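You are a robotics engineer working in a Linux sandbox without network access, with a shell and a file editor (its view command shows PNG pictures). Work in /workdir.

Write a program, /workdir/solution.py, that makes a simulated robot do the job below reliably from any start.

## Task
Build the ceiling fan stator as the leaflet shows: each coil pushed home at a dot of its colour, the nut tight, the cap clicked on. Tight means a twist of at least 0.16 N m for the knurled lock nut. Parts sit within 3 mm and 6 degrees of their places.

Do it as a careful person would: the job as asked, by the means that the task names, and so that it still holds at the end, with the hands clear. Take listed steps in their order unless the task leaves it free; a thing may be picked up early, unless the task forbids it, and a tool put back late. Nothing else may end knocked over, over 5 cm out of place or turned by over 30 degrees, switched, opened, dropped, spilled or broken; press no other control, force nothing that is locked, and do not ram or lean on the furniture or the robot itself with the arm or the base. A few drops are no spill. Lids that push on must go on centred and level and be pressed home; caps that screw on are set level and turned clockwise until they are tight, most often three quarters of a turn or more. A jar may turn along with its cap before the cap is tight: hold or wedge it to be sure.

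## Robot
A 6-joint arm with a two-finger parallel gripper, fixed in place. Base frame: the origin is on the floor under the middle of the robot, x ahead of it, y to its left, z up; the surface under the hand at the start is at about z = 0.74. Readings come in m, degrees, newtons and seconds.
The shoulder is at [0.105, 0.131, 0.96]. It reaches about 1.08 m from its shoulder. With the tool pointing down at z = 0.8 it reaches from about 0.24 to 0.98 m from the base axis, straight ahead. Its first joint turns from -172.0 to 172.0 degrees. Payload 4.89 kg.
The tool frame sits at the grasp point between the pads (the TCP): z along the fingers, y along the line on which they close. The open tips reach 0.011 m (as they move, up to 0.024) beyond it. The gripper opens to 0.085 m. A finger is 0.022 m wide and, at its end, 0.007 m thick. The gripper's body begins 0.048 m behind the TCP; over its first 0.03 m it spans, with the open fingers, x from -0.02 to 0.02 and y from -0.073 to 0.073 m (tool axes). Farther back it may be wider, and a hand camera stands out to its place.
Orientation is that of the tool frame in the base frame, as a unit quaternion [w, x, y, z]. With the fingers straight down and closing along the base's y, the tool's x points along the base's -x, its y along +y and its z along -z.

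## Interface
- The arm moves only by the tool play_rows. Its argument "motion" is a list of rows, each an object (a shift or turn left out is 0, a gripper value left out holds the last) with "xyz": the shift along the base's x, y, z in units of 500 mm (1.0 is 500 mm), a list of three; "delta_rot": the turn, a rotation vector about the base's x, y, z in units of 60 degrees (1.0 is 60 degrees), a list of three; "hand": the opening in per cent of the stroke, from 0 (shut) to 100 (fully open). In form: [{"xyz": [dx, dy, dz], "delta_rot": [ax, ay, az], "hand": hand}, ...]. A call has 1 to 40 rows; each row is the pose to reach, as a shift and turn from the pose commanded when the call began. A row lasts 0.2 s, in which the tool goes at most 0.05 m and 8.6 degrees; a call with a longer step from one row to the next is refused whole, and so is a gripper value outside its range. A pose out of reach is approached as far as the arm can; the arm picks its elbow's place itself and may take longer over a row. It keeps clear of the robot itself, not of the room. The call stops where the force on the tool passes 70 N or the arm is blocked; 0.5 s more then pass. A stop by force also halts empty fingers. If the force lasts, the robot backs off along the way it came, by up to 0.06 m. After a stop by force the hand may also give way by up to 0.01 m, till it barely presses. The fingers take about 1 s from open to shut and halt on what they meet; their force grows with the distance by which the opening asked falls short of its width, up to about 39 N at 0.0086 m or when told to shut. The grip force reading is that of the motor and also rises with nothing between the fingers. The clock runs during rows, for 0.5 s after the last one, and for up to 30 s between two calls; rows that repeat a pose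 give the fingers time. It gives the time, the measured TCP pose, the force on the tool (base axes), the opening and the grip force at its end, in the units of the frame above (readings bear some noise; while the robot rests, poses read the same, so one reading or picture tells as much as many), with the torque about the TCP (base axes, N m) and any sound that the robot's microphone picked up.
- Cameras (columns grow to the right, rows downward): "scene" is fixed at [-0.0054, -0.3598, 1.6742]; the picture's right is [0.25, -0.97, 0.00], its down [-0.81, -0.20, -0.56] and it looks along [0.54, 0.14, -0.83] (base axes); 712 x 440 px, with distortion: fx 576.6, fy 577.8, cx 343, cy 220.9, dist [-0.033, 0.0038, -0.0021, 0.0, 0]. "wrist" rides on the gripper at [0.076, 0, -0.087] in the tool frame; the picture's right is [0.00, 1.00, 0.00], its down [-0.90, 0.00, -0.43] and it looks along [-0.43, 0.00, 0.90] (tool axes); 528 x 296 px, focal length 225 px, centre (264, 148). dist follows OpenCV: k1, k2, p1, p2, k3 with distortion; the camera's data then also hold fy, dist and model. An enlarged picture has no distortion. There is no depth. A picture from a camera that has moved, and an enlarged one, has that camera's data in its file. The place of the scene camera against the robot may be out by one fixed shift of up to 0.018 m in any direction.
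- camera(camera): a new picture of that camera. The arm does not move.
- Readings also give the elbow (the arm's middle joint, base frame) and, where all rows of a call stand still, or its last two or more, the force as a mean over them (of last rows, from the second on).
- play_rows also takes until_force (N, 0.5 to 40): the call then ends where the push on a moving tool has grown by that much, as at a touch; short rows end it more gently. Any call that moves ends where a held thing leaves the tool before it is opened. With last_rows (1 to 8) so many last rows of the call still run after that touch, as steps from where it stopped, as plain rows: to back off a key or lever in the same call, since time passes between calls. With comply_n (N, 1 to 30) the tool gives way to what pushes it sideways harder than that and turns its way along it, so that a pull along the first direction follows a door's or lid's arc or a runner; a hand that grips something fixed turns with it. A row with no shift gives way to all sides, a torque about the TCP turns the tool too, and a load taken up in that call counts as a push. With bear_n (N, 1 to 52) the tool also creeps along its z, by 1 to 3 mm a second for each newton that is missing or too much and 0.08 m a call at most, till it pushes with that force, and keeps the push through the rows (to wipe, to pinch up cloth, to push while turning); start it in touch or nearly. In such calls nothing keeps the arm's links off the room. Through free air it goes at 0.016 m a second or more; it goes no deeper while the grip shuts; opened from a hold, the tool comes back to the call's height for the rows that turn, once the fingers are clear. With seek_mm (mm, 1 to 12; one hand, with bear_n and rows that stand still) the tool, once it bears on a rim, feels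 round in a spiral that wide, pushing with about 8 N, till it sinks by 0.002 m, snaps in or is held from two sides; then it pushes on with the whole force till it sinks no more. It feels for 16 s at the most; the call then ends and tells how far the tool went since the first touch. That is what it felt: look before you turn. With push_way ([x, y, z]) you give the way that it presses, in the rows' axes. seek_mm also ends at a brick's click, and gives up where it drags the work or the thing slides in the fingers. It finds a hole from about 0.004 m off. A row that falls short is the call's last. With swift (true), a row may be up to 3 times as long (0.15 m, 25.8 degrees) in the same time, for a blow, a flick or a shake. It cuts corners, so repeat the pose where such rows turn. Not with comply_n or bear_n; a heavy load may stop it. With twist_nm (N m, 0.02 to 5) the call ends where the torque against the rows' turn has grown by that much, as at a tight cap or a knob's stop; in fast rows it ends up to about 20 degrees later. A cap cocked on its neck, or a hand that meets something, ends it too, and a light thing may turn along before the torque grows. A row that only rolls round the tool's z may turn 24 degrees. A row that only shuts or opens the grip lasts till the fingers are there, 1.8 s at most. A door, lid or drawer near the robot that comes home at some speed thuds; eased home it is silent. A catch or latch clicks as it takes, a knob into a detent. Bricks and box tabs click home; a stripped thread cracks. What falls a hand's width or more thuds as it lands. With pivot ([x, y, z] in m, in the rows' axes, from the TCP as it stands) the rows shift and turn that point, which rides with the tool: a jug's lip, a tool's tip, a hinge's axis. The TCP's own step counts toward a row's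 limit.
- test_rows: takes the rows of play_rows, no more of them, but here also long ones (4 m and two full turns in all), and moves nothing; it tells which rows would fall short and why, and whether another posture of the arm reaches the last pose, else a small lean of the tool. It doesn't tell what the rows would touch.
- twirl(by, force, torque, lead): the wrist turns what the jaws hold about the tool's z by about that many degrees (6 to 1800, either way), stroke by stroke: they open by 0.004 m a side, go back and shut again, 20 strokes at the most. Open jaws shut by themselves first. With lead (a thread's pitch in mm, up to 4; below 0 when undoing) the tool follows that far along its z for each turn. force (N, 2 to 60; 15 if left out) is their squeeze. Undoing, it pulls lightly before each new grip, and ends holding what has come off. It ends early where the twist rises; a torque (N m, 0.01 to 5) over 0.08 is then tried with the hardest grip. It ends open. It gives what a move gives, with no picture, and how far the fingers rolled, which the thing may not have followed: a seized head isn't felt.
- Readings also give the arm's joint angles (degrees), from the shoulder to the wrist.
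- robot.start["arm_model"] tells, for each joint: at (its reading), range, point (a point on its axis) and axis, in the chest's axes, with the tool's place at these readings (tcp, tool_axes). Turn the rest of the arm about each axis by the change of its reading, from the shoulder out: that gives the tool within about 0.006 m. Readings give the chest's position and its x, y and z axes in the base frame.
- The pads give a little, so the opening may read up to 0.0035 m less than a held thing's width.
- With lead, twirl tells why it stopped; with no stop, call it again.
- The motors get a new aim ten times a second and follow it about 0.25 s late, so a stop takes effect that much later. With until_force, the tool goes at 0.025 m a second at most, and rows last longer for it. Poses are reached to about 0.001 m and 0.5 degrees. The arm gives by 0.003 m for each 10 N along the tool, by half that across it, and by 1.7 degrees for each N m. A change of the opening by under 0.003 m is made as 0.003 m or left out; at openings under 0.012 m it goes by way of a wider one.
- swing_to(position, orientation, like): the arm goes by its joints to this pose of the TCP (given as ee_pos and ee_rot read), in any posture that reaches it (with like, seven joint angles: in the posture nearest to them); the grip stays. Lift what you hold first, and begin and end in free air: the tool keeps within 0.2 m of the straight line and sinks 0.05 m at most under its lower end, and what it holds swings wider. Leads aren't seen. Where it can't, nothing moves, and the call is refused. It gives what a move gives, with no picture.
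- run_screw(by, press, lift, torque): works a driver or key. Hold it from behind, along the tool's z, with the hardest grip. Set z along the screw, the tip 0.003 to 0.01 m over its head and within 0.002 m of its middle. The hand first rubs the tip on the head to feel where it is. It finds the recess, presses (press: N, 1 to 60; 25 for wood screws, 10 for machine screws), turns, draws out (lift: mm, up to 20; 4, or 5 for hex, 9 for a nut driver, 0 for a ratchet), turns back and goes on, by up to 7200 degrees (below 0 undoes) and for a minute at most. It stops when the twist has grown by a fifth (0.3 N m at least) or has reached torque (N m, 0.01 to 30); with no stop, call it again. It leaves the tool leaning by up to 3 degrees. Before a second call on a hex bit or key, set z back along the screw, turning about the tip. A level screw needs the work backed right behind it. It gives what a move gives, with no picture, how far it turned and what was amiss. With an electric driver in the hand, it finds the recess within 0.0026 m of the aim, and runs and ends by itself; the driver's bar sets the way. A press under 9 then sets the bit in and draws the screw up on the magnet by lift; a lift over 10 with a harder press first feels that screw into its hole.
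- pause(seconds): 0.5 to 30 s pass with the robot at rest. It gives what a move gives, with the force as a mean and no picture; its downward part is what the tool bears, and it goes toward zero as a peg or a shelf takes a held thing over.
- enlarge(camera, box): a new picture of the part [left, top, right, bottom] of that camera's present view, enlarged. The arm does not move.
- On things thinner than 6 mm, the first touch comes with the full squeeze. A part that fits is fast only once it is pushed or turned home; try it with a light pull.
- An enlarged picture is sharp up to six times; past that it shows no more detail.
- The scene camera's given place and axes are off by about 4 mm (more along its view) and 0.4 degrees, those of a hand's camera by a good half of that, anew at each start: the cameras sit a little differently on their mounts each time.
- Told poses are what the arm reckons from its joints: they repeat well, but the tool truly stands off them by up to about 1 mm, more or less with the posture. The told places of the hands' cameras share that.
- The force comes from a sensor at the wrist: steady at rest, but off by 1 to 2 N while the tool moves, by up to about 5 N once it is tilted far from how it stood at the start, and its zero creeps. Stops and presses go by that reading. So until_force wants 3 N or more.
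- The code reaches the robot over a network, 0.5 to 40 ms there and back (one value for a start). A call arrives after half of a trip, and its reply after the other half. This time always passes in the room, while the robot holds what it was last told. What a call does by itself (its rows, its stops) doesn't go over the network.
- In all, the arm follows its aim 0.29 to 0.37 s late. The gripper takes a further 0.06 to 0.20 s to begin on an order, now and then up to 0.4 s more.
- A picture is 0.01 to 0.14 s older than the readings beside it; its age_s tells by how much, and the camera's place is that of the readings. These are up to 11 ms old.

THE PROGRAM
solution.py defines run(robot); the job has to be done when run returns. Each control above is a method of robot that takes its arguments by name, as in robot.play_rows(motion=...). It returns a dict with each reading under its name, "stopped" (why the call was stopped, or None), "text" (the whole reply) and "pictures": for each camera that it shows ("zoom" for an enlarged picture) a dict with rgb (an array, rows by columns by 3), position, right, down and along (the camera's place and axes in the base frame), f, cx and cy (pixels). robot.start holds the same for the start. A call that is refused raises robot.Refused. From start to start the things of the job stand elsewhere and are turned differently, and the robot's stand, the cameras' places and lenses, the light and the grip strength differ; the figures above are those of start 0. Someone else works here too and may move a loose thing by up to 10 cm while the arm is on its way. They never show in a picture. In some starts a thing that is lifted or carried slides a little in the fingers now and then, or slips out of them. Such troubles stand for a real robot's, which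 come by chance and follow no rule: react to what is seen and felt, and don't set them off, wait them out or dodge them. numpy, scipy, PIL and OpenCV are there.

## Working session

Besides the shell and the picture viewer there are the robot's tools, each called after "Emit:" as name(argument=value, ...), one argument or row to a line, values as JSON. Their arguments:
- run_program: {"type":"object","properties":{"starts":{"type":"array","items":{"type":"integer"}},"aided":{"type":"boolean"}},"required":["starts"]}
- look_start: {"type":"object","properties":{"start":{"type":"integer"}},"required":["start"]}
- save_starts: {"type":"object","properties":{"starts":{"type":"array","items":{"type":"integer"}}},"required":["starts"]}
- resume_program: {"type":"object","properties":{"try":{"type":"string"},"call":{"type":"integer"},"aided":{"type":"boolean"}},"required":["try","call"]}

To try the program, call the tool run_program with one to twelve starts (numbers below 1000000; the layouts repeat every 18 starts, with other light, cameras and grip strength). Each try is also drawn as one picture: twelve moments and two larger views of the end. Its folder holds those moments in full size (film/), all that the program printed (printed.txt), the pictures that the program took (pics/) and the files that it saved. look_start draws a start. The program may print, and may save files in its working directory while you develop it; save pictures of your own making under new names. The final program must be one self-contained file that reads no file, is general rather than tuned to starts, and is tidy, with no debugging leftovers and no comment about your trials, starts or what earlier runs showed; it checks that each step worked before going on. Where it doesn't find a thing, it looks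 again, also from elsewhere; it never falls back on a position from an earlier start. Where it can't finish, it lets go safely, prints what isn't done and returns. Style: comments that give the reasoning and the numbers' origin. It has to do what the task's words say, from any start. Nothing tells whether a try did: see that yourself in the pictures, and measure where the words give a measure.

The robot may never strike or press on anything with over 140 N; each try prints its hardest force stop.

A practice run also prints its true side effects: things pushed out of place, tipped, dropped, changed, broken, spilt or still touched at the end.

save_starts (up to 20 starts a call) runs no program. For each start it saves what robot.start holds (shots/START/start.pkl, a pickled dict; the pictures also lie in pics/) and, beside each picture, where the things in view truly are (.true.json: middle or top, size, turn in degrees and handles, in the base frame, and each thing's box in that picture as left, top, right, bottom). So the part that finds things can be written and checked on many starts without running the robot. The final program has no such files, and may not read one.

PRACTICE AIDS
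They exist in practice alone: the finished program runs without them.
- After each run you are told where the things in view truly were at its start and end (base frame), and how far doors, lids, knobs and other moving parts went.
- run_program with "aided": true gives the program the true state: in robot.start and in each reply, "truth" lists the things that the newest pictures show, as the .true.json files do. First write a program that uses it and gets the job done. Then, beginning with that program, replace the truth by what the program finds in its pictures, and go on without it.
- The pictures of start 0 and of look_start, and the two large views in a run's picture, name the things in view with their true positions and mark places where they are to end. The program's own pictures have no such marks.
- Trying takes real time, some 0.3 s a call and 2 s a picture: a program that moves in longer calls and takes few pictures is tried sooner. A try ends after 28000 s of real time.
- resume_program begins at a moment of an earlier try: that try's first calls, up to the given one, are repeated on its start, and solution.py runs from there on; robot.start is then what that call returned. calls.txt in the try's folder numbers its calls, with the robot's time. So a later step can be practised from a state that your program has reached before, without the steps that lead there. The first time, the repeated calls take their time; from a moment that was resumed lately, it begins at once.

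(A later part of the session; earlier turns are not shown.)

```bash
cd /workdir && cat src/00_head.py src/10_geometry.py src/20_picture.py src/30_stator.py src/32_bench.py
```

```text
from itertools import product
from operator import itemgetter

import cv2
import numpy as np
from scipy import ndimage
from scipy.optimize import least_squares
from scipy.spatial import cKDTree
from scipy.spatial.transform import Rotation

# ---------------------------------------------------------------- geometry
UP = np.array([0.0, 0.0, 1.0])
first = itemgetter(0)


def unit(v):
    v = np.asarray(v, float)
    return v / np.linalg.norm(v, axis=-1, keepdims=True)


def turn(axis, degrees):
    """Rotation matrix about an axis."""
    return Rotation.from_rotvec(unit(axis) * np.radians(degrees)).as_matrix()


def level(heading):
    """Horizontal unit vector with this compass heading (degrees from the base's x)."""
    return np.array([np.cos(np.radians(heading)), np.sin(np.radians(heading)), 0.0])


def heading_of(v):
    return float(np.degrees(np.arctan2(v[1], v[0])))


def angle_between(a, b):
    return float(np.degrees(np.arccos(np.clip(unit(a) @ unit(b), -1, 1))))


def turn_between(Ra, Rb):
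    """Rotation vector (degrees, base axes) that takes orientation Ra to Rb."""
    return Rotation.from_matrix(Rb @ Ra.T).as_rotvec(degrees=True)


def tool_down(heading, tilt=0.0):
    """Fingers down, camera side toward `heading`; a positive tilt swings the fingers away
    from the camera side, so the camera dips and looks more level."""
    x = level(heading)
    return np.column_stack([x, np.cross(-UP, x), -UP]) @ turn([0, 1, 0], -tilt)


def frame_on(z, hint=(1.0, 0.3, 0.1)):
    """A rotation matrix whose third column is z and whose first is nearest to `hint`."""
    z = unit(z)
    x = unit(np.asarray(hint, float) - z * (z @ hint))
    return np.column_stack([x, np.cross(z, x), z])


class Pose:
    """A rigid frame: origin p and axes in the columns of R."""

    def __init__(self, p, R):
        self.p, self.R = np.array(p, float), np.array(R, float)

    def __mul__(self, other):
        return Pose(self.p + self.R @ other.p, self.R @ other.R)

    def inverse(self):
        return Pose(-self.R.T @ self.p, self.R.T)

    def to_world(self, points):
        return np.asarray(points) @ self.R.T + self.p

    def to_local(self, points):
        return (np.asarray(points) - self.p) @ self.R

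    def shifted(self, by):
        return Pose(self.p + by, self.R)

    def nudged(self, x):
        """Shifted by x[:3] and turned by the rotation vector x[3:], both in its own axes."""
        return self * Pose(x[:3], Rotation.from_rotvec(x[3:6]).as_matrix())


# ---------------------------------------------------------------- pictures
class Picture:
    """A picture with its camera model. `mount` corrects the told pose of the camera."""

    def __init__(self, data, mount=np.zeros(6)):
        self.rgb = np.ascontiguousarray(data["rgb"])
        axes = np.column_stack([data["right"], data["down"], data["along"]])
        self.told = Pose(data["position"], Rotation.from_matrix(axes).as_matrix())
        self.pose = self.told.nudged(mount)
        self.f = np.array([data["f"], data.get("fy", data["f"])], float)
        # The told centre counts from a pixel's corner, array indices from its middle.
        self.centre = np.array([data["cx"], data["cy"]], float) - 0.5
        self.dist = np.asarray(data.get("dist", np.zeros(5)), float)

    def project(self, points):
        local = self.pose.to_local(points)
        xy = local[..., :2] / np.maximum(local[..., 2:], 1e-3)
        if self.dist.any():
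            r2 = np.minimum((xy ** 2).sum(-1, keepdims=True), 2.0)
            xy = xy * (1 + self.dist[0] * r2 + self.dist[1] * r2 ** 2)
        return xy * self.f + self.centre

    def ray(self, pixels):
        xy = (np.asarray(pixels, float) - self.centre) / self.f
        return np.concatenate([xy, np.ones_like(xy[..., :1])], -1) @ self.pose.R.T

    def on_level(self, pixels, z):
        ray = self.ray(pixels)
        return self.pose.p + ray * (z - self.pose.p[2]) / ray[..., 2:]

    def shows(self, points, margin=0):
        uv = self.project(points)
        size = np.array(self.rgb.shape[1::-1])
        return ((uv >= margin) & (uv <= size - 1 - margin)).all(-1)

    def sample(self, image, points):
        """Values of `image` (same size as the picture) where a 2-D array of points projects."""
        uv = self.project(points).astype(np.float32)
        return cv2.remap(image, uv, None, cv2.INTER_LINEAR, borderMode=cv2.BORDER_CONSTANT)


def stereo_cloud(left, right, near, far):
    """Points and their colours from two pictures taken side by side, for depths near..far."""
    base = right.pose.p - left.pose.p
    x = unit(base)
    z = unit(left.pose.R[:, 2] - x * (x @ left.pose.R[:, 2]))
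    R = np.column_stack([x, np.cross(z, x), z])
    f, fb = left.f[0], left.f[0] * np.linalg.norm(base)
    count = int(np.ceil((fb / near - fb / far) / 16)) * 16
    rows, cols = left.rgb.shape[:2]
    # Both pictures are redrawn with the common axes R, so that a point keeps its row. The
    # margin lets the matcher work up to the picture's edge.
    u, v = np.meshgrid(np.arange(-count, cols + count) - left.centre[0], np.arange(rows) - left.centre[1])
    views, seen = [], []
    for picture, shift in ((left, 0.0), (right, fb / far)):
        points = picture.pose.p + np.dstack([(u - shift) / f, v / f, np.ones_like(u)]) @ R.T
        views.append(picture.sample(cv2.GaussianBlur(picture.rgb, (0, 0), 0.7), points))
        seen.append(picture.shows(points, 2))
    matcher = cv2.StereoSGBM_create(0, count, 5, P1=400, P2=3200, preFilterCap=31, uniquenessRatio=8,
                                    mode=cv2.STEREO_SGBM_MODE_SGBM_3WAY)
    forth = matcher.compute(views[0], views[1]) / 16.0
    back = matcher.compute(views[1][:, ::-1].copy(), views[0][:, ::-1].copy())[:, ::-1] / 16.0
    # Keep matches that both directions agree on and that form a patch of some size.
    other = np.clip(np.rint(np.arange(u.shape[1]) - forth).astype(int), 0, u.shape[1] - 1)
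    good = (forth > 0) & seen[0] & np.take_along_axis(seen[1], other, 1)
    good &= np.abs(np.take_along_axis(back, other, 1) - forth) <= 1.0
    patches = np.where(good, forth * 16, -16).astype(np.int16)
    cv2.filterSpeckles(patches, -16, 80, 12)
    good &= patches > 0
    depth = fb / (forth[good] + fb / far)
    local = np.column_stack([u[good] / f, v[good] / f, np.ones(good.sum())]) * depth[:, None]
    return left.pose.p + local @ R.T, views[0][good]


# ---------------------------------------------------------------- finding the stator
TABLE_Z = 0.74       # given with the task
CORE_HEIGHT = 0.0757  # top of the core's dots over the table
DOT_RING, DOT_RADIUS = 0.040, 0.005
DOT_COLOURS = ("red", "red", "yellow", "yellow", "blue", "blue") * 2  # anticlockwise from above


def level_grid(centre, half, step):
    """Square grid of points round `centre`, at its height; rows run along y, columns along x."""
    offsets = np.arange(-half, half + step / 2, step)
    x, y = np.meshgrid(centre[0] + offsets, centre[1] + offsets)
    return np.dstack([x, y, np.full_like(x, centre[2])])


def dot_contrasts(rgb):
    r, g, b = np.moveaxis(rgb.astype(np.float32), -1, 0)
    return {"red": r - np.maximum(g, b), "yellow": np.minimum(r, g) - b, "blue": b - np.maximum(r, g)}


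def dot_places(centre, phase):
    return centre + DOT_RING * np.array([level(phase + 30 * k) for k in range(12)])


def find_dot_ring(picture, centre, half):
    """Search the level of `centre` for the ring of coloured dots.

    Returns (score, centre, phase), the phase being the heading of the first red dot. The score
    is near 1 when all twelve dots stand out."""
    step = 0.002
    grid = level_grid(centre, half + DOT_RING, step)
    flat = picture.sample(picture.rgb, grid)
    light = cv2.GaussianBlur(flat.max(-1).astype(np.float32), (0, 0), 8) + 10
    spots = {}
    for name, contrast in dot_contrasts(flat).items():
        spot = cv2.GaussianBlur(contrast, (0, 0), 1.2) - cv2.GaussianBlur(contrast, (0, 0), 3.5)
        spots[name] = np.clip(spot / light / 0.08, -1, 1)
    best = (-1.0, centre, 0.0)
    for phase in range(0, 180, 5):
        shifts = np.rint(dot_places(np.zeros(3), phase)[:, 1::-1] / step).astype(int)
        score = sum(np.roll(spots[name], -shift, (0, 1)) for name, shift in zip(DOT_COLOURS, shifts)) / 12
        score = cv2.GaussianBlur(score, (0, 0), 1.0)
        at = np.unravel_index(score.argmax(), score.shape)
        if score[at] > best[0]:
            best = (float(score[at]), grid[at], float(phase))
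    return best


def dot_pixels(picture, centre, phase):
    """{dot number: pixel of its middle} for the dots that show whole and round."""
    found, step = {}, 0.00025
    for k, place in enumerate(dot_places(centre, phase)):
        grid = level_grid(place, 2 * DOT_RADIUS, step)
        if not picture.shows(grid[::20, ::20]).all():
            continue
        contrast = dot_contrasts(picture.sample(picture.rgb, grid))[DOT_COLOURS[k]]
        mid = len(grid) // 2
        dot, core = np.median(contrast[mid - 8:mid + 8, mid - 8:mid + 8]), np.percentile(contrast, 25)
        labels, _ = ndimage.label(contrast > (dot + core) / 2)
        blob = labels == labels[mid, mid]
        if dot - core < 10 or labels[mid, mid] == 0:
            continue
        radii = 2 * np.sqrt(np.linalg.eigvalsh(np.cov(grid[blob][:, :2].T)))
        if 0.85 * DOT_RADIUS < radii[0] and radii[1] < min(1.2 * DOT_RADIUS, 1.1 * radii[0]):
            found[k] = picture.project(grid[blob].mean(0))
    return found


def adjust_bundle(views, centre, phase, height_error):
    """Fit the stator's place and the hand camera's mounting error to the dots seen in `views`,
    trusting the height of `centre` to `height_error`.

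    Returns (centre, phase, mount, rms error in pixels)."""
    def errors(x):
        places = dot_places(x[6:9], np.degrees(x[9]))
        misses = []
        for picture, dots in views:
            picture.pose = picture.told.nudged(x[:6])
            misses.append(picture.project(places[list(dots)]) - np.array(list(dots.values())))
        # The mount is off by about 2.5 mm and 0.25 degrees; the arm's own errors cost 0.5 px.
        return np.r_[np.concatenate(misses).ravel() / 0.5, x[:3] / 0.0025, x[3:6] / 0.0044,
                     (x[8] - centre[2]) / height_error]

    fit = least_squares(errors, np.r_[np.zeros(6), centre, np.radians(phase)], loss="soft_l1", x_scale=1e-3)
    rms = 0.5 * np.sqrt(np.mean(errors(fit.x)[:-7] ** 2))
    return fit.x[6:9], float(np.degrees(fit.x[9])), fit.x[:6], rms


# ---------------------------------------------------------------- the work board
BOARD_THICKNESS = 0.012
STATOR_RADIUS = 0.075   # to the tips of the teeth
BOARD_RGB = np.array([150.0, 110.0, 60.0])


class Board:
    """The board that the stator stands on: a rectangle low..high in `frame`, whose origin lies
    on the board under the shaft."""

    def __init__(self, core, heading, low, high):
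        self.core = core
        self.top = core[2] - CORE_HEIGHT + BOARD_THICKNESS
        self.frame = Pose([core[0], core[1], self.top], turn(UP, heading))
        self.low, self.high = np.array(low), np.array(high)

    @classmethod
    def find(cls, picture, core, phase):
        """Fit the outline to where the light wood ends. The battens hold the stator with its
        first red dot toward one end, so only a few degrees round `phase` are tried."""
        step, best = 0.001, None
        light = np.log(picture.rgb.astype(np.float32).sum(-1) + 15)
        out, along = np.arange(0.10, 0.42, step), np.arange(-0.11, 0.11, 0.004)
        for heading in phase + np.arange(-3, 3.1, 0.25):
            origin = cls(core, heading, 0, 0).frame.p
            falls = []
            for side in heading + np.array([180, 270, 0, 90]):
                strip = origin + out[:, None, None] * level(side) + along[:, None] * level(side + 90)
                fall = -ndimage.gaussian_filter1d(picture.sample(light, strip), 2, axis=0, order=1)
                fall = np.median(fall * picture.shows(strip, 5), axis=1)
                # The first strong fall is the edge; farther ones belong to the table or the leaflet.
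                start = np.argmax(fall > 0.4 * fall.max())
                at = start + fall[start:start + 8].argmax()
                falls.append((fall[at], out[at]))
            strength, reach = np.array(falls).T
            if best is None or strength.sum() > best[0]:
                best = (strength.sum(), cls(core, heading, -reach[:2], reach[2:]))
        return best[1]

    def inside_by(self, points):
        """How far points lie inside the outline (negative outside)."""
        uv = self.frame.to_local(points)[..., :2]
        return np.minimum(uv - self.low, self.high - uv).min(-1)

    def ground(self, points):
        return np.where(self.inside_by(points) > 0, self.top, self.top - BOARD_THICKNESS)

    def from_shaft(self, points):
        return np.linalg.norm((points - self.core)[..., :2], axis=-1)

    def grid(self, step, inset=0.0):
        u, v = np.meshgrid(*[np.arange(a + inset, b - inset, step) for a, b in zip(self.low, self.high)])
        return self.frame.to_world(np.dstack([u, v, np.zeros_like(u)]))
```

```bash
cd /workdir && cat src/34_parts.py
```

```text
# ---------------------------------------------------------------- how the parts look
# Each material as measured on close pictures: its colours, the spread of the two tints of
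# colour_features(), and how dark and bright it gets in shade and gloss. The second blue is a
# flange's thin edge blurred into the copper.
MATERIALS = {
    "red": ([(168, 42, 27)], (0.06, 0.035), (0.25, 1.2)),
    "yellow": ([(184, 138, 19)], (0.035, 0.045), (0.22, 1.3)),
    "blue": ([(40, 67, 105), (85, 72, 80)], (0.05, 0.035), (0.25, 1.35)),
    "copper": ([(159, 76, 23)], (0.07, 0.035), (0.3, 1.5)),
    "white": ([(185, 165, 124)], (0.02, 0.02), (0.7, 1.25)),
    "brass": ([(116, 79, 24)], (0.03, 0.03), (0.45, 1.6)),
    "shade": ([(32, 21, 8)], (0.06, 0.06), (0.3, 1.6)),
    "steel": ([(115, 102, 75)], (0.025, 0.025), (0.8, 2.3)),
    "seal": ([(55, 47, 35)], (0.02, 0.025), (0.7, 3.0)),
    "grey": ([(55, 47, 35)], (0.02, 0.025), (0.55, 1.3)),
    "fibre": ([(143, 54, 29)], (0.04, 0.025), (0.6, 1.2)),
    "black": ([(30, 27, 22)], (0.025, 0.03), (0.35, 1.5)),
}


def colour_features(rgb):
    """Red over green, green over blue and log brightness. The 15 calms the noise in the dark."""
    r, g, b = np.moveaxis(rgb, -1, 0)
    total = r + g + b + 15
    return np.stack([(r - g) / total, (g - b) / total, np.log(total / (BOARD_RGB.sum() + 15))], -1)


class View(Picture):
    """A hand camera picture that tells for each pixel how much it speaks for a material."""

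    def __init__(self, data, mount, board, wood):
        super().__init__(data, mount)
        smooth = cv2.GaussianBlur(self.rgb.astype(np.float32), (0, 0), 0.8)
        # Exposure and cast change from picture to picture: the bare board serves as grey card.
        grid = board.grid(0.003)
        seen = self.sample(smooth, grid)[self.shows(grid, 1)]
        tint = colour_features(seen * (BOARD_RGB / wood)) - colour_features(BOARD_RGB)
        bare = seen[(np.abs(tint) < (0.035, 0.035, 0.7)).all(-1)]
        self.wood = np.median(bare, axis=0) if len(bare) > 20 else wood
        self.features = colour_features(smooth * (BOARD_RGB / self.wood)).astype(np.float32)
        # The picture's own histogram tells how common each colour is anyway.
        size = np.array([0.02, 0.02, 0.15])
        cells = np.clip((self.features + (0.4, 0.4, 3.3)) / size, 0, (59, 49, 31)).astype(int)
        cells = np.ravel_multi_index(np.moveaxis(cells, -1, 0), (60, 50, 32))
        counts = np.bincount(cells.ravel(), minlength=60 * 50 * 32).reshape(60, 50, 32) / cells.size
        self.common = np.log(ndimage.gaussian_filter(counts, 0.8) / size.prod() + 1.0).ravel()[cells]
        self.maps = {}

    def evidence(self, material):
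        """Per pixel, from -1 to 1: is this colour likelier on the material than anywhere else?"""
        if material not in self.maps:
            colours, tints, gains = MATERIALS[material]
            own = -np.inf
            for rgb in colours:
                limits = colour_features(np.outer(gains, rgb))[:, 2]
                # The shade of the material that is as bright as the pixel, as far as there is one.
                gain = (np.exp(self.features[..., 2].clip(*limits)) * (BOARD_RGB.sum() + 15) - 15) / sum(rgb)
                misses = (self.features - colour_features(gain[..., None] * rgb)) / (*tints, 0.15)
                volume = 2 * np.pi * np.prod(tints) * (np.ptp(limits) + 0.38)   # of that Gaussian tube
                own = np.maximum(own, -0.5 * (misses ** 2).sum(-1) - np.log(volume))
            self.maps[material] = np.tanh((own - self.common) / 2).astype(np.float32)
        return self.maps[material]

    def stack(self, materials, blur):
        """The evidence maps one under the other, blurred by that many pixels."""
        key = (materials, round(blur * 2) / 2)
        if key not in self.maps:
            self.maps[key] = np.vstack([cv2.GaussianBlur(self.evidence(m), (0, 0), max(key[1], 0.5))
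                                        for m in materials])
        return self.maps[key]


def cell_middles(a, b, step):
    count = max(1, int(round(abs(b - a) / step)))
    return a + (b - a) * (np.arange(count) + 0.5) / count, abs(b - a) / count


def coil_surface(colour, step):
    """Patches (points, normal, area of each point, material) in mm. The hole runs along x through
    two 22 x 28 flanges; the winding between them stands back by 1 mm."""
    octant = [(0, 11, (6.3, 11), (0, 14), colour), (0, 11, (0, 6.3), (7.3, 14), colour),
              (1, 11, (9, 11), (0, 14), colour), (2, 14, (9, 11), (0, 11), colour),
              (1, 10, (0, 9), (0, 13), "copper"), (2, 13, (0, 9), (0, 10), "copper")]
    for axis, depth, first, second, material in octant:
        (a, da), (b, db) = cell_middles(*first, step), cell_middles(*second, step)
        points = np.insert(np.array(list(product(a, b)), float), axis, depth, axis=1)
        for signs in product((1, -1), repeat=3):
            yield points * signs, np.eye(3)[axis] * signs, da * db, material


def turned_surface(profile, step):
    """The same for a profile of (r, z) to (r, z) strokes, drawn with the outside on their left."""
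    for r0, z0, r1, z1, material in profile:
        length = np.hypot(r1 - r0, z1 - z0)
        places, width = cell_middles(0, length, step)
        for s in places / length:
            r, z = r0 + (r1 - r0) * s, z0 + (z1 - z0) * s
            angles, arc = cell_middles(0, 2 * np.pi, step / r)
            out = np.column_stack([np.cos(angles), np.sin(angles), np.zeros_like(angles)])
            yield out * r + UP * z, (out * (z0 - z1) + UP * (r1 - r0)) / length, width * arc * r, material


class Kind:
    """A kind of part: its size, how its surface looks and the ways it can lie."""

    def __init__(self, name, size, surface, is_round):
        self.name, self.is_round = name, is_round
        self.half = np.array(size) / 2000
        self.materials = tuple(dict.fromkeys(patch[3] for patch in surface(3.0)))
        self.samples = {}
        for step in (3.5, 2.0, 1.0):
            patches = [np.column_stack([p / 1000, np.broadcast_to(n, p.shape),
                                        np.tile([a, self.materials.index(m)], (len(p), 1))])
                       for p, n, a, m in surface(step)]
            self.samples[step] = np.vstack(patches).astype(np.float32)
        if is_round:
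            angles = [(0, 0, 0)] + list(product(range(0, 360, 20), (25, 50, 70, 90), (0,)))
        else:
            angles = list(product(range(0, 180, 15), range(-60, 91, 30), range(0, 180, 30)))
        self.attitudes = Rotation.from_euler("ZYX", angles, degrees=True).as_matrix()

    @classmethod
    def coil(cls, colour):
        return cls(colour + " coil", (22, 22, 28), lambda step: coil_surface(colour, step), False)

    @classmethod
    def ring(cls, name, diameter, height, side, face):
        """A part that looks alike from both ends; `face` lists (outer r, inner r, material).
        A side that mirrors its surroundings has no material."""
        r, z = diameter / 2, height / 2
        profile = [stroke for a, b, m in face for stroke in ((b, z, a, z, m), (a, -z, b, -z, m))]
        profile += [(r, z, r, -z, side)] if side else []
        return cls(name, (diameter, diameter, height), lambda step: turned_surface(profile, step), True)

    def depth_below(self, R):
        """How far the lowest point lies under the middle at orientations R."""
        up = np.abs(R[..., 2, :])
        if self.is_round:
            return self.half[0] * np.hypot(up[..., 0], up[..., 1]) + self.half[2] * up[..., 2]
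        return up @ self.half

    def outside_by(self, pose, points):
        """About how far points lie outside the part's hull."""
        local = np.abs(pose.to_local(points))
        if self.is_round:
            local[:, 0] = local[:, 1] = np.hypot(local[:, 0], local[:, 1])
        return (local - self.half).max(-1)


COILS = {colour: Kind.coil(colour) for colour in ("red", "yellow", "blue")}
CUP = Kind.ring("joint cup", 56, 11, "white", [(28, 12, "white")])
SPACER = Kind.ring("spacer", 23, 20, "brass", [(11.5, 7.5, "brass"), (7.5, 0, "shade")])
BEARING = Kind.ring("bearing", 35, 11, None, [(17.5, 14.5, "steel"), (14.5, 10.7, "seal"), (10.7, 7.7, "steel")])
WASHER = Kind.ring("washer", 28, 2, "fibre", [(14, 8.4, "fibre")])
NUT = Kind.ring("nut", 34, 12, "grey", [(17, 7.5, "grey")])
CAP = Kind("cap", (21, 21, 18), lambda step: turned_surface(
    [(0, 9, 6.5, 9, "black"), (6.5, 9, 10.5, 4, "black"), (10.5, 4, 10.5, -9, "black"),
     (10.5, -9, 0, -9, "black")], step), True)
PEG_HEIGHT = 0.010   # the washer waits on a stepped peg
KINDS = [*COILS.values(), CUP, SPACER, BEARING, WASHER, NUT, CAP]


# ---------------------------------------------------------------- fitting parts to pictures
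def match(kind, views, p, R, step):
    """For poses (p, R), by material: the evidence summed over what the part would cover, and that area.

    The sum is largest where the model covers all pixels of its materials and no others."""
    samples = kind.samples[step]
    points, normals, areas, material = samples[:, :3].T, samples[:, 3:6].T, samples[:, 6], samples[:, 7]
    by_material = np.eye(len(kind.materials), dtype=np.float32)[material.astype(int)]
    total, covered = 0.0, 0.0
    for view in views:
        rows, cols = view.rgb.shape[:2]
        Rc, pc = (view.pose.R.T @ R).astype(np.float32), view.pose.to_local(p).astype(np.float32)
        x, y, z = (Rc[:, i] @ points + pc[:, i:i + 1] for i in range(3))
        facing = -np.einsum("kij,ki->kj", Rc, pc) @ normals - (points * normals).sum(0)
        pixels = np.maximum(facing, 0) * areas / (z * z * z)
        (fx, fy), (cx, cy) = view.f.tolist(), view.centre.tolist()
        u, v = x / z * fx + cx, y / z * fy + cy
        u[(v < 0) | (v > rows - 1)] = -2
        maps = view.stack(kind.materials, 0.35 * step / 1000 * fx / float(np.median(pc[:, 2])))
        total += (cv2.remap(maps, u, v + material * rows, cv2.INTER_LINEAR) * pixels) @ by_material
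        covered += pixels @ by_material
    return total, covered


def refine(kind, views, pose, freedom, step, floor=None):
    """Climb to the best match. Each row of `freedom` is a way to vary the pose (shift and rotation
    vector, base axes) and gives the first search width. With `floor` the part's lowest point stays
    at that height. Returns (summed evidence, pose)."""
    rng = np.random.default_rng(0)
    freedom = np.array(freedom, float)
    count = 16 * len(freedom)
    mean, spread = np.zeros(len(freedom)), np.eye(len(freedom))

    def poses(x):
        change = x @ freedom
        p, R = pose.p + change[:, :3], Rotation.from_rotvec(change[:, 3:]).as_matrix() @ pose.R
        if floor is not None:
            p[:, 2] = floor + kind.depth_below(R)
        return p, R

    for _ in range(6 + len(freedom)):
        offsets = rng.standard_normal((count // 2, len(freedom))) @ np.linalg.cholesky(spread).T
        tries = mean + np.vstack([offsets, -offsets])
        best = tries[np.argsort(-match(kind, views, *poses(tries), step)[0].sum(1))[:count // 6]]
        spread = 0.2 * spread + 0.8 * (best - mean).T @ (best - mean) / len(best)
        mean = best.mean(0)
    p, R = poses(mean[None])
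    return match(kind, views, p, R, step)[0].sum(), Pose(p[0], R[0])


def ways(shifts, by, axes=(), degrees=0.0):
    """Rows for refine(): shifts of `by` along some vectors, turns of `degrees` about others."""
    return ([np.r_[np.multiply(s, by), 0, 0, 0] for s in shifts]
            + [np.r_[0, 0, 0, np.multiply(a, np.radians(degrees))] for a in axes])


def quality_of(kind, views, pose):
    """Up to 1: how well a part at this pose explains the pictures. A true one gets over 0.3."""
    evidence, covered = (sums[0] for sums in match(kind, views, pose.p[None], pose.R[None], 1.0))
    # A thin part seen edge on would fit any scrap of its colour, so it has to fill its full face.
    face = sum(np.pi * kind.half[0] ** 2 * 1e6 / view.pose.to_local(pose.p)[2] ** 2 for view in views)
    quality = evidence.sum() / max(covered.sum(), 0.6 * face)
    # A patch of something larger, such as paper or a finger, has the same colour all round it.
    for view in views:
        outline = np.zeros(view.rgb.shape[:2], np.uint8)
        pixels = view.project(pose.to_world(kind.samples[2.0][:, :3]))
        cv2.fillConvexPoly(outline, cv2.convexHull(np.rint(pixels).astype(np.int32)), 1)
        gap = cv2.distanceTransform(1 - outline, cv2.DIST_L2, 3) * view.pose.to_local(pose.p)[2] / view.f[0]
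        band = (gap > 0.002) & (gap < 0.006)
        alike = np.mean(view.evidence(kind.materials[0])[band] > 0) if band.any() else 1.0
        quality -= 2 * max(0.0, alike - 0.1) / len(views)
    return float(quality)


class Part:
    """A part as seen. `resting` tells that it lies flat on a known level."""

    def __init__(self, kind, pose, quality, resting):
        self.kind, self.pose, self.quality, self.resting = kind, pose, quality, resting

    @property
    def upright(self):
        return self.resting and abs(self.pose.R[2, 2]) > 0.99


def laid_flat(kind, R):
    """The orientations near R in which the part can lie on a level surface."""
    ups = (R[:, 2], frame_on(R[:, 2], UP + 1e-6)[:, 0]) if kind.is_round else R.T
    ups = [up * np.sign(up[2]) for up in ups if abs(up[2]) > 0.55]
    return [Rotation.align_vectors([UP], [up])[0].as_matrix() @ R for up in ups]


def unlikely(kind, pose, board):
    """0 to 0.5: how far a pose would have the part float beside the board or sink into it."""
    points = pose.to_world(kind.samples[3.5][:, :3])
    if points[:, 2].min() > board.top - 0.003:
        fault = -board.inside_by(pose.p)
    else:
        fault = np.minimum(board.inside_by(points), board.top - points[:, 2]).max()
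    return float(np.clip((fault - 0.002) / 0.01, 0, 0.5))


def fit_part(kind, views, guess, board, close):
    """The part whose middle is within some 12 mm of `guess`, a point on its ground. Only `close`
    pictures from well apart can tell the height of a part that lies on something unknown."""
    level_ways, step = np.eye(3)[:2], 1.0 if close else 2.0
    floors = [guess[2]]
    if abs(board.inside_by(guess)) < 0.025:
        floors = [board.top, board.top - BOARD_THICKNESS]
    if kind is WASHER:
        floors.append(board.top + PEG_HEIGHT)

    def turns(R):
        return R.T[:2] if kind.is_round else np.eye(3)

    shifts = np.array(list(product(range(-12, 13, 4), range(-12, 13, 4), (0,)))) / 1000
    R = np.repeat(kind.attitudes, len(shifts), axis=0)
    leaning, flat = [], []
    for floor in floors:
        p = np.r_[guess[:2], floor] + shifts + UP * kind.depth_below(kind.attitudes)[:, None, None]
        scores = match(kind, views, p.reshape(-1, 3), R, 3.5)[0].sum(1).reshape(p.shape[:2])
        starts = [Pose(p[i, scores[i].argmax()], kind.attitudes[i]) for i in np.argsort(-scores.max(1))[:4]]
        fits = [refine(kind, views, s, ways(level_ways, 0.002, turns(s.R), 10), 2.0, floor) for s in starts]
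        pose = max(fits, key=first)[1]
        leaning.append(refine(kind, views, pose, ways(level_ways, 0.0007, turns(pose.R), 3), step, floor))
        for laid in laid_flat(kind, pose.R):
            spin = [] if kind.is_round and abs(laid[2, 2]) > 0.9 else [UP]
            flat.append(refine(kind, views, Pose(pose.p, laid), ways(level_ways, 0.0015, spin, 5), step, floor))

    def likeliest(fits):
        return max(((total - abs(total) * unlikely(kind, pose, board), pose) for total, pose in fits), key=first)

    total, pose = likeliest(leaning)
    if close:
        free = refine(kind, views, pose, ways(np.diag([1, 1, 3]), 0.002, turns(pose.R), 6), step)
        total, pose = max((total, pose), (0.85 * free[0], free[1]), key=first)
    # Most parts lie flat, above all away from the board's edge. If that explains the pictures
    # nearly as well, it is the surer pose.
    flat_total, flat_pose = likeliest(flat)
    resting = bool(flat_total > total * (0.85 if board.inside_by(pose.p) > 0.02 else 0.92))
    pose = flat_pose if resting else pose
    return Part(kind, pose, quality_of(kind, views, pose), resting)


def find_blobs(kind, views, board, centre, half):
    """Points on the ground round `centre` over which all views show the kind's materials."""
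    step = 0.002
    grid = level_grid(centre, half, step)
    grid[..., 2] = np.where(board.from_shaft(grid) < STATOR_RADIUS, board.core[2], board.ground(grid))
    size = 0.55 * kind.half[0] / step
    blob, own = np.inf, np.inf
    for view in views:
        seen = [view.sample(view.evidence(m), grid + UP * 1.3 * kind.half[2]).clip(0) for m in kind.materials]
        some = np.max(seen, axis=0)
        blob = np.minimum(blob, cv2.GaussianBlur(some, (0, 0), size) - cv2.GaussianBlur(some, (0, 0), 2.5 * size))
        own = np.minimum(own, cv2.GaussianBlur(seen[0], (0, 0), 1.5 * size))
    peaks = (blob == ndimage.maximum_filter(blob, int(3 * size))) & (blob > 0.12) & (own > 0.02)
    return grid[peaks][np.argsort(-blob[peaks])]
```

```bash
cd /workdir && cat src/40_arm.py src/50_eyes.py
```

```text
# ---------------------------------------------------------------- the arm
OPEN = 0.085
CAMERA_AT = np.array([0.076, 0.0, -0.087])  # in the tool frame
ROLL_LIMIT = 168.0   # the last joint turns 175 degrees either way; some is kept for corrections


def tip_reach(opening):
    """How far the finger tips stand beyond the TCP. They ride on 57.5 mm links, which gives
    the stated 11 mm when open and 24 mm when shut."""
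    return np.sqrt(0.0575 ** 2 - (opening / 2 - 0.0055) ** 2) - 0.033


class Kinematics:
    """Closed-form inverse kinematics (elbow up, wrist unflipped) from robot.start["arm_model"]."""

    def __init__(self, start):
        model = start["arm_model"]
        base, shoulder, _, elbow, wrist1, wrist2, _ = np.array(model["point"]) + start["chest position"]
        across, wrist2_axis = np.array(model["axis"])[[1, 5]]
        tcp, tool_z = np.array(model["tcp"]) + start["chest position"], np.array(model["tool_axes"])[2]
        self.base = np.array([base[0], base[1], shoulder[2]])
        self.upper_arm = np.linalg.norm(np.cross(elbow - shoulder, across))
        self.forearm = np.linalg.norm(np.cross(wrist1 - elbow, across))
        self.side = (wrist2 - base) @ across
        self.wrist = abs((tcp - wrist2) @ wrist2_axis)
        self.hand = (tcp - wrist2) @ tool_z

    def solve(self, pose):
        """(roll of the last joint, points along the arm from hand to elbow), or None."""
        z = pose.R[:, 2]
        centre = pose.p - self.hand * z
        span = np.linalg.norm((centre - self.base)[:2])
        if span < 2 * self.side:
            return None
        ahead = level(heading_of(centre - self.base) - np.degrees(np.arcsin(self.side / span)))
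        across = np.cross(UP, ahead)
        if abs(z @ across) > 0.94:   # within 20 degrees of the wrist's singular posture
            return None
        wrist2 = centre - self.wrist * unit(np.cross(z, across))
        wrist1 = wrist2 - self.side * across
        reach = wrist1 - self.base
        length = np.linalg.norm(reach)
        # The last 8 mm of reach are left unused: the straight elbow could not correct anything.
        if not 0.25 < length < self.upper_arm + self.forearm - 0.008:
            return None
        along = (self.upper_arm ** 2 - self.forearm ** 2 + length ** 2) / (2 * length)
        lift = np.sqrt(self.upper_arm ** 2 - along ** 2)
        elbow = self.base + unit(reach) * along + np.cross(unit(reach), across) * lift
        roll = np.degrees(np.arctan2(pose.R[:, 0] @ across, pose.R[:, 1] @ across))
        return float(roll), np.array([centre, wrist2, wrist1, elbow])

    def reaches(self, pose):
        solved = self.solve(pose)
        return solved is not None and abs(solved[0]) <= ROLL_LIMIT

    def with_roll(self, p, z, roll):
        """The pose at p whose fingers point along z, with the last joint at `roll`."""
        centre = p - self.hand * z
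        span = max(np.linalg.norm((centre - self.base)[:2]), self.side)
        across = level(heading_of(centre - self.base) - np.degrees(np.arcsin(self.side / span)) + 90)
        y = unit(across - z * (z @ across))
        return Pose(p, turn(z, roll) @ np.column_stack([np.cross(y, z), y, z]))

    def roll_of(self, pose):
        rest = self.with_roll(pose.p, pose.R[:, 2], 0.0).R
        return float(np.degrees(np.arctan2(pose.R[:, 0] @ rest[:, 1], pose.R[:, 0] @ rest[:, 0])))


class Trouble(Exception):
    """A step did not go as planned; the caller frees the hand and tries again."""


class Arm:
    """Absolute poses on top of play_rows, whose rows count from the commanded pose."""

    def __init__(self, robot):
        self.robot = robot
        self.kinematics = Kinematics(robot.start)
        self.reading = robot.start
        self.aim, self.aim_sure = self.pose, True
        self.grip = OPEN
        self.load_width = None

    @property
    def pose(self):
        w, x, y, z = self.reading["ee_rot"]
        return Pose(self.reading["ee_pos"], Rotation.from_quat([x, y, z, w]).as_matrix())

    @property
    def opening(self):
        return self.reading["opening"]

    def heard(self, *sounds):
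        lines = [line for line in self.reading["text"].splitlines() if line.startswith("heard")]
        return any(sound in line for line in lines for sound in sounds)

    def take(self, reply):
        """Note the reply of a call after which the commanded pose is only roughly known."""
        self.reading, self.aim_sure = reply, False
        self.aim = self.pose
        return reply

    def play(self, poses, grip=None, **options):
        """Run one row per pose. Returns False if the robot stopped short."""
        self.grip = self.grip if grip is None else float(np.clip(grip, 0, OPEN))
        while poses:
            # A rotation vector flips at half a turn, so a call ends before that.
            turns = [turn_between(self.aim.R, pose.R) for pose in poses[:40]]
            count = next((i for i, t in enumerate(turns) if np.linalg.norm(t) > 165), len(turns))
            rows = [{"xyz": ((pose.p - self.aim.p) / 0.5).tolist(), "delta_rot": (t / 60).tolist(),
                     "hand": 100 * self.grip / OPEN} for pose, t in zip(poses[:count], turns)]
            self.reading = self.robot.play_rows(motion=rows, **options)
            self.aim, poses = poses[count - 1], poses[count:]
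            if self.reading["stopped"] or "bear_n" in options:
                self.take(self.reading)
            if self.load_width and self.opening < self.load_width - 0.005:
                self.load_width = None
                raise Trouble("the part slipped out of the fingers")
            if self.reading["stopped"]:
                return False
        return True

    def line(self, start, end, step=0.048, via=(), turning=(0, 1)):
        """Poses from start to end by way of the points `via`; the tool turns over the share
        `turning` of the way. The last joint is interpolated by its angle, so that it never takes
        the short way round through its stop."""
        za, zb = start.R[:, 2], end.R[:, 2]
        ra, rb = self.kinematics.roll_of(start), self.kinematics.roll_of(end)
        corners = np.array([start.p, *via, end.p])
        marks = np.r_[0, np.cumsum(np.linalg.norm(np.diff(corners, axis=0), axis=1) + 1e-9)]
        count = max(1, int(np.ceil(marks[-1] / step - 1e-3)))
        while True:
            shares = np.arange(1, count + 1) / count
            points = np.column_stack([np.interp(shares * marks[-1], marks, c) for c in corners.T])
            poses = [self.kinematics.with_roll(p, unit(za + (zb - za) * s), ra + (rb - ra) * s)
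                     for p, s in zip(points, np.interp(shares, turning, (0, 1)))]
            worst = max(np.linalg.norm(turn_between(a.R, b.R)) for a, b in zip([start] + poses, poses))
            if worst <= 8.2:   # a row may turn 8.6 degrees
                return poses
            count = max(count + 1, int(count * worst / 8.2))

    def follow(self, poses, grip=None):
        """Run poses through free air and come to rest. There the measured pose equals the
        commanded one, which removes what a stop by force has left unknown."""
        goal = poses[-1]
        if not self.play(poses + [goal] * 2, grip):
            raise Trouble("the arm was stopped: " + self.reading["stopped"])
        if not self.aim_sure:
            self.aim, self.aim_sure = self.pose, True
            if np.linalg.norm(self.pose.p - goal.p) > 0.0004:
                self.go(goal)

    def go(self, goal, grip=None, step=0.048):
        self.follow(self.line(self.aim, goal, step), grip)

    def feel(self, goal, force, step=0.003):
        """Go toward `goal` till the push has grown by `force`. Returns whether it did."""
        return not self.play(self.line(self.aim, goal, step), until_force=force)

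    def bear(self, force, seconds, **options):
        """Push along the fingers with this force."""
        self.play([self.aim] * round(seconds / 0.2), bear_n=force, **options)

        self.load_width = None
        self.play([self.aim], opening)
        return self.opening


# ---------------------------------------------------------------- looking
SIGHT = unit([-0.225, 0.0, 0.974])   # in the tool frame: a line of sight well over the finger tips


def stance(target, distance, heading, tilt=0.0):
    """The tool pose from which the hand camera sees `target` along SIGHT."""
    R = tool_down(heading, tilt)
    return Pose(target - R @ (SIGHT * distance + CAMERA_AT), R)


class Eyes:
    """The hand camera."""

    def __init__(self, robot, arm):
        self.robot, self.arm = robot, arm
        self.mount = np.zeros(6)
        self.wood = BOARD_RGB
        self.whole = Picture(robot.start["pictures"]["wrist"])
        self.on_tool = arm.pose.inverse() * self.whole.told

    def snap(self, target=None, zoom=1.0):
        """Picture data, enlarged round `target` if there is one."""
        if target is None:
            return self.robot.camera(camera="wrist")["pictures"]["wrist"]
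        self.whole.pose = self.arm.pose * self.on_tool
        size = np.array(self.whole.rgb.shape[1::-1])
        half = size / 2 / zoom
        middle = np.clip(self.whole.project(target), half, size - half)
        box = np.r_[middle - half, middle + half].tolist()
        return self.robot.enlarge(camera="wrist", box=box)["pictures"]["zoom"]

    def view(self, target, zoom, board):
        view = View(self.snap(target, zoom), self.mount, board, self.wood)
        self.wood = view.wood
        return view


def spot_stator(robot, arm, eyes):
    """A first guess (centre, phase) from the scene camera, else from the hand camera up high."""
    middle = np.array([0.55, 0.0, TABLE_Z + CORE_HEIGHT])   # of what the arm can reach
    pictures = list(robot.start["pictures"].values())
    for side in (0.0, -0.35, 0.35, None):
        score, centre, phase = max((find_dot_ring(Picture(data), middle, 0.6) for data in pictures), key=first)
        if score > 0.68:   # the ring scores 0.8 or more, clutter 0.55 at most
            return centre, phase
        if side is not None:
            target = middle + (0, side, 0)
            arm.go(stance(target, 0.42, heading_of(-target)))
            pictures = [eyes.snap(), robot.camera(camera="scene")["pictures"]["scene"]]
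    raise Trouble("the stator is not to be seen")


def measure_stator(arm, eyes, centre, phase):
    """The stator's (centre, phase) to a few tenths of a millimetre, which a coil needs to find its
    tooth. Four unlike views of the dots also tell how the hand camera sits on its mount."""
    home, views = heading_of(-centre), []
    for distance, swing, tilt, zoom in ((0.32, 60, 0, 2.4), (0.19, 0, 0, 1.5), (0.26, 0, 28, 2), (0.24, -60, 0, 1.9)):
        arm.go(stance(centre, distance, home + swing, tilt))
        picture = Picture(eyes.snap(centre, zoom))
        score, seen_at, seen_phase = find_dot_ring(picture, centre, 0.04)
        # The colours repeat after half a turn; the numbering must not jump between views.
        seen_phase += 180 * round((phase - seen_phase) / 180)
        dots = dot_pixels(picture, seen_at, seen_phase) if score > 0.5 else {}
        if len(dots) >= 5:
            centre, phase = seen_at, seen_phase
            views.append((picture, dots))
    if len(views) < 3:
        raise Trouble("the stator's dots do not show")
    centre, phase, _, rms = adjust_bundle(views, centre, phase, 0.01)
    if rms > 1.0:
        raise Trouble("the views of the stator disagree")
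    # Pictures give the height only to a millimetre, so the shut fingers touch a tooth, too.
    heading = phase + 30 * round((home - phase) / 30)
    on_tooth = Pose(centre + level(heading) * 0.066 + UP * tip_reach(0), tool_down(heading))
    arm.go(on_tooth.shifted(UP * 0.09), grip=0)
    arm.go(on_tooth.shifted(UP * 0.005))
    touched = arm.feel(on_tooth.shifted(-UP * 0.005), 4, step=0.001)
    centre[2] = arm.pose.p[2] - tip_reach(0)
    arm.go(on_tooth.shifted(UP * 0.09))
    if not touched:
        raise Trouble("no tooth where the pictures show one")
    centre, phase, eyes.mount, _ = adjust_bundle(views, centre, phase, 0.0002)
    return centre, phase


def measure_board(arm, eyes, core, phase):
    """The board's outline, from a picture whose rows run along it."""
    across = min((phase + 90, phase - 90), key=lambda heading: level(heading) @ core)
    arm.go(stance(core, 0.46, across), grip=OPEN)
    picture = Picture(eyes.snap(), eyes.mount)
    board = Board.find(picture, core, phase)
    grid = board.grid(0.005)
    eyes.wood = np.median(picture.sample(picture.rgb, grid)[picture.shows(grid)], axis=0)
    return board
```

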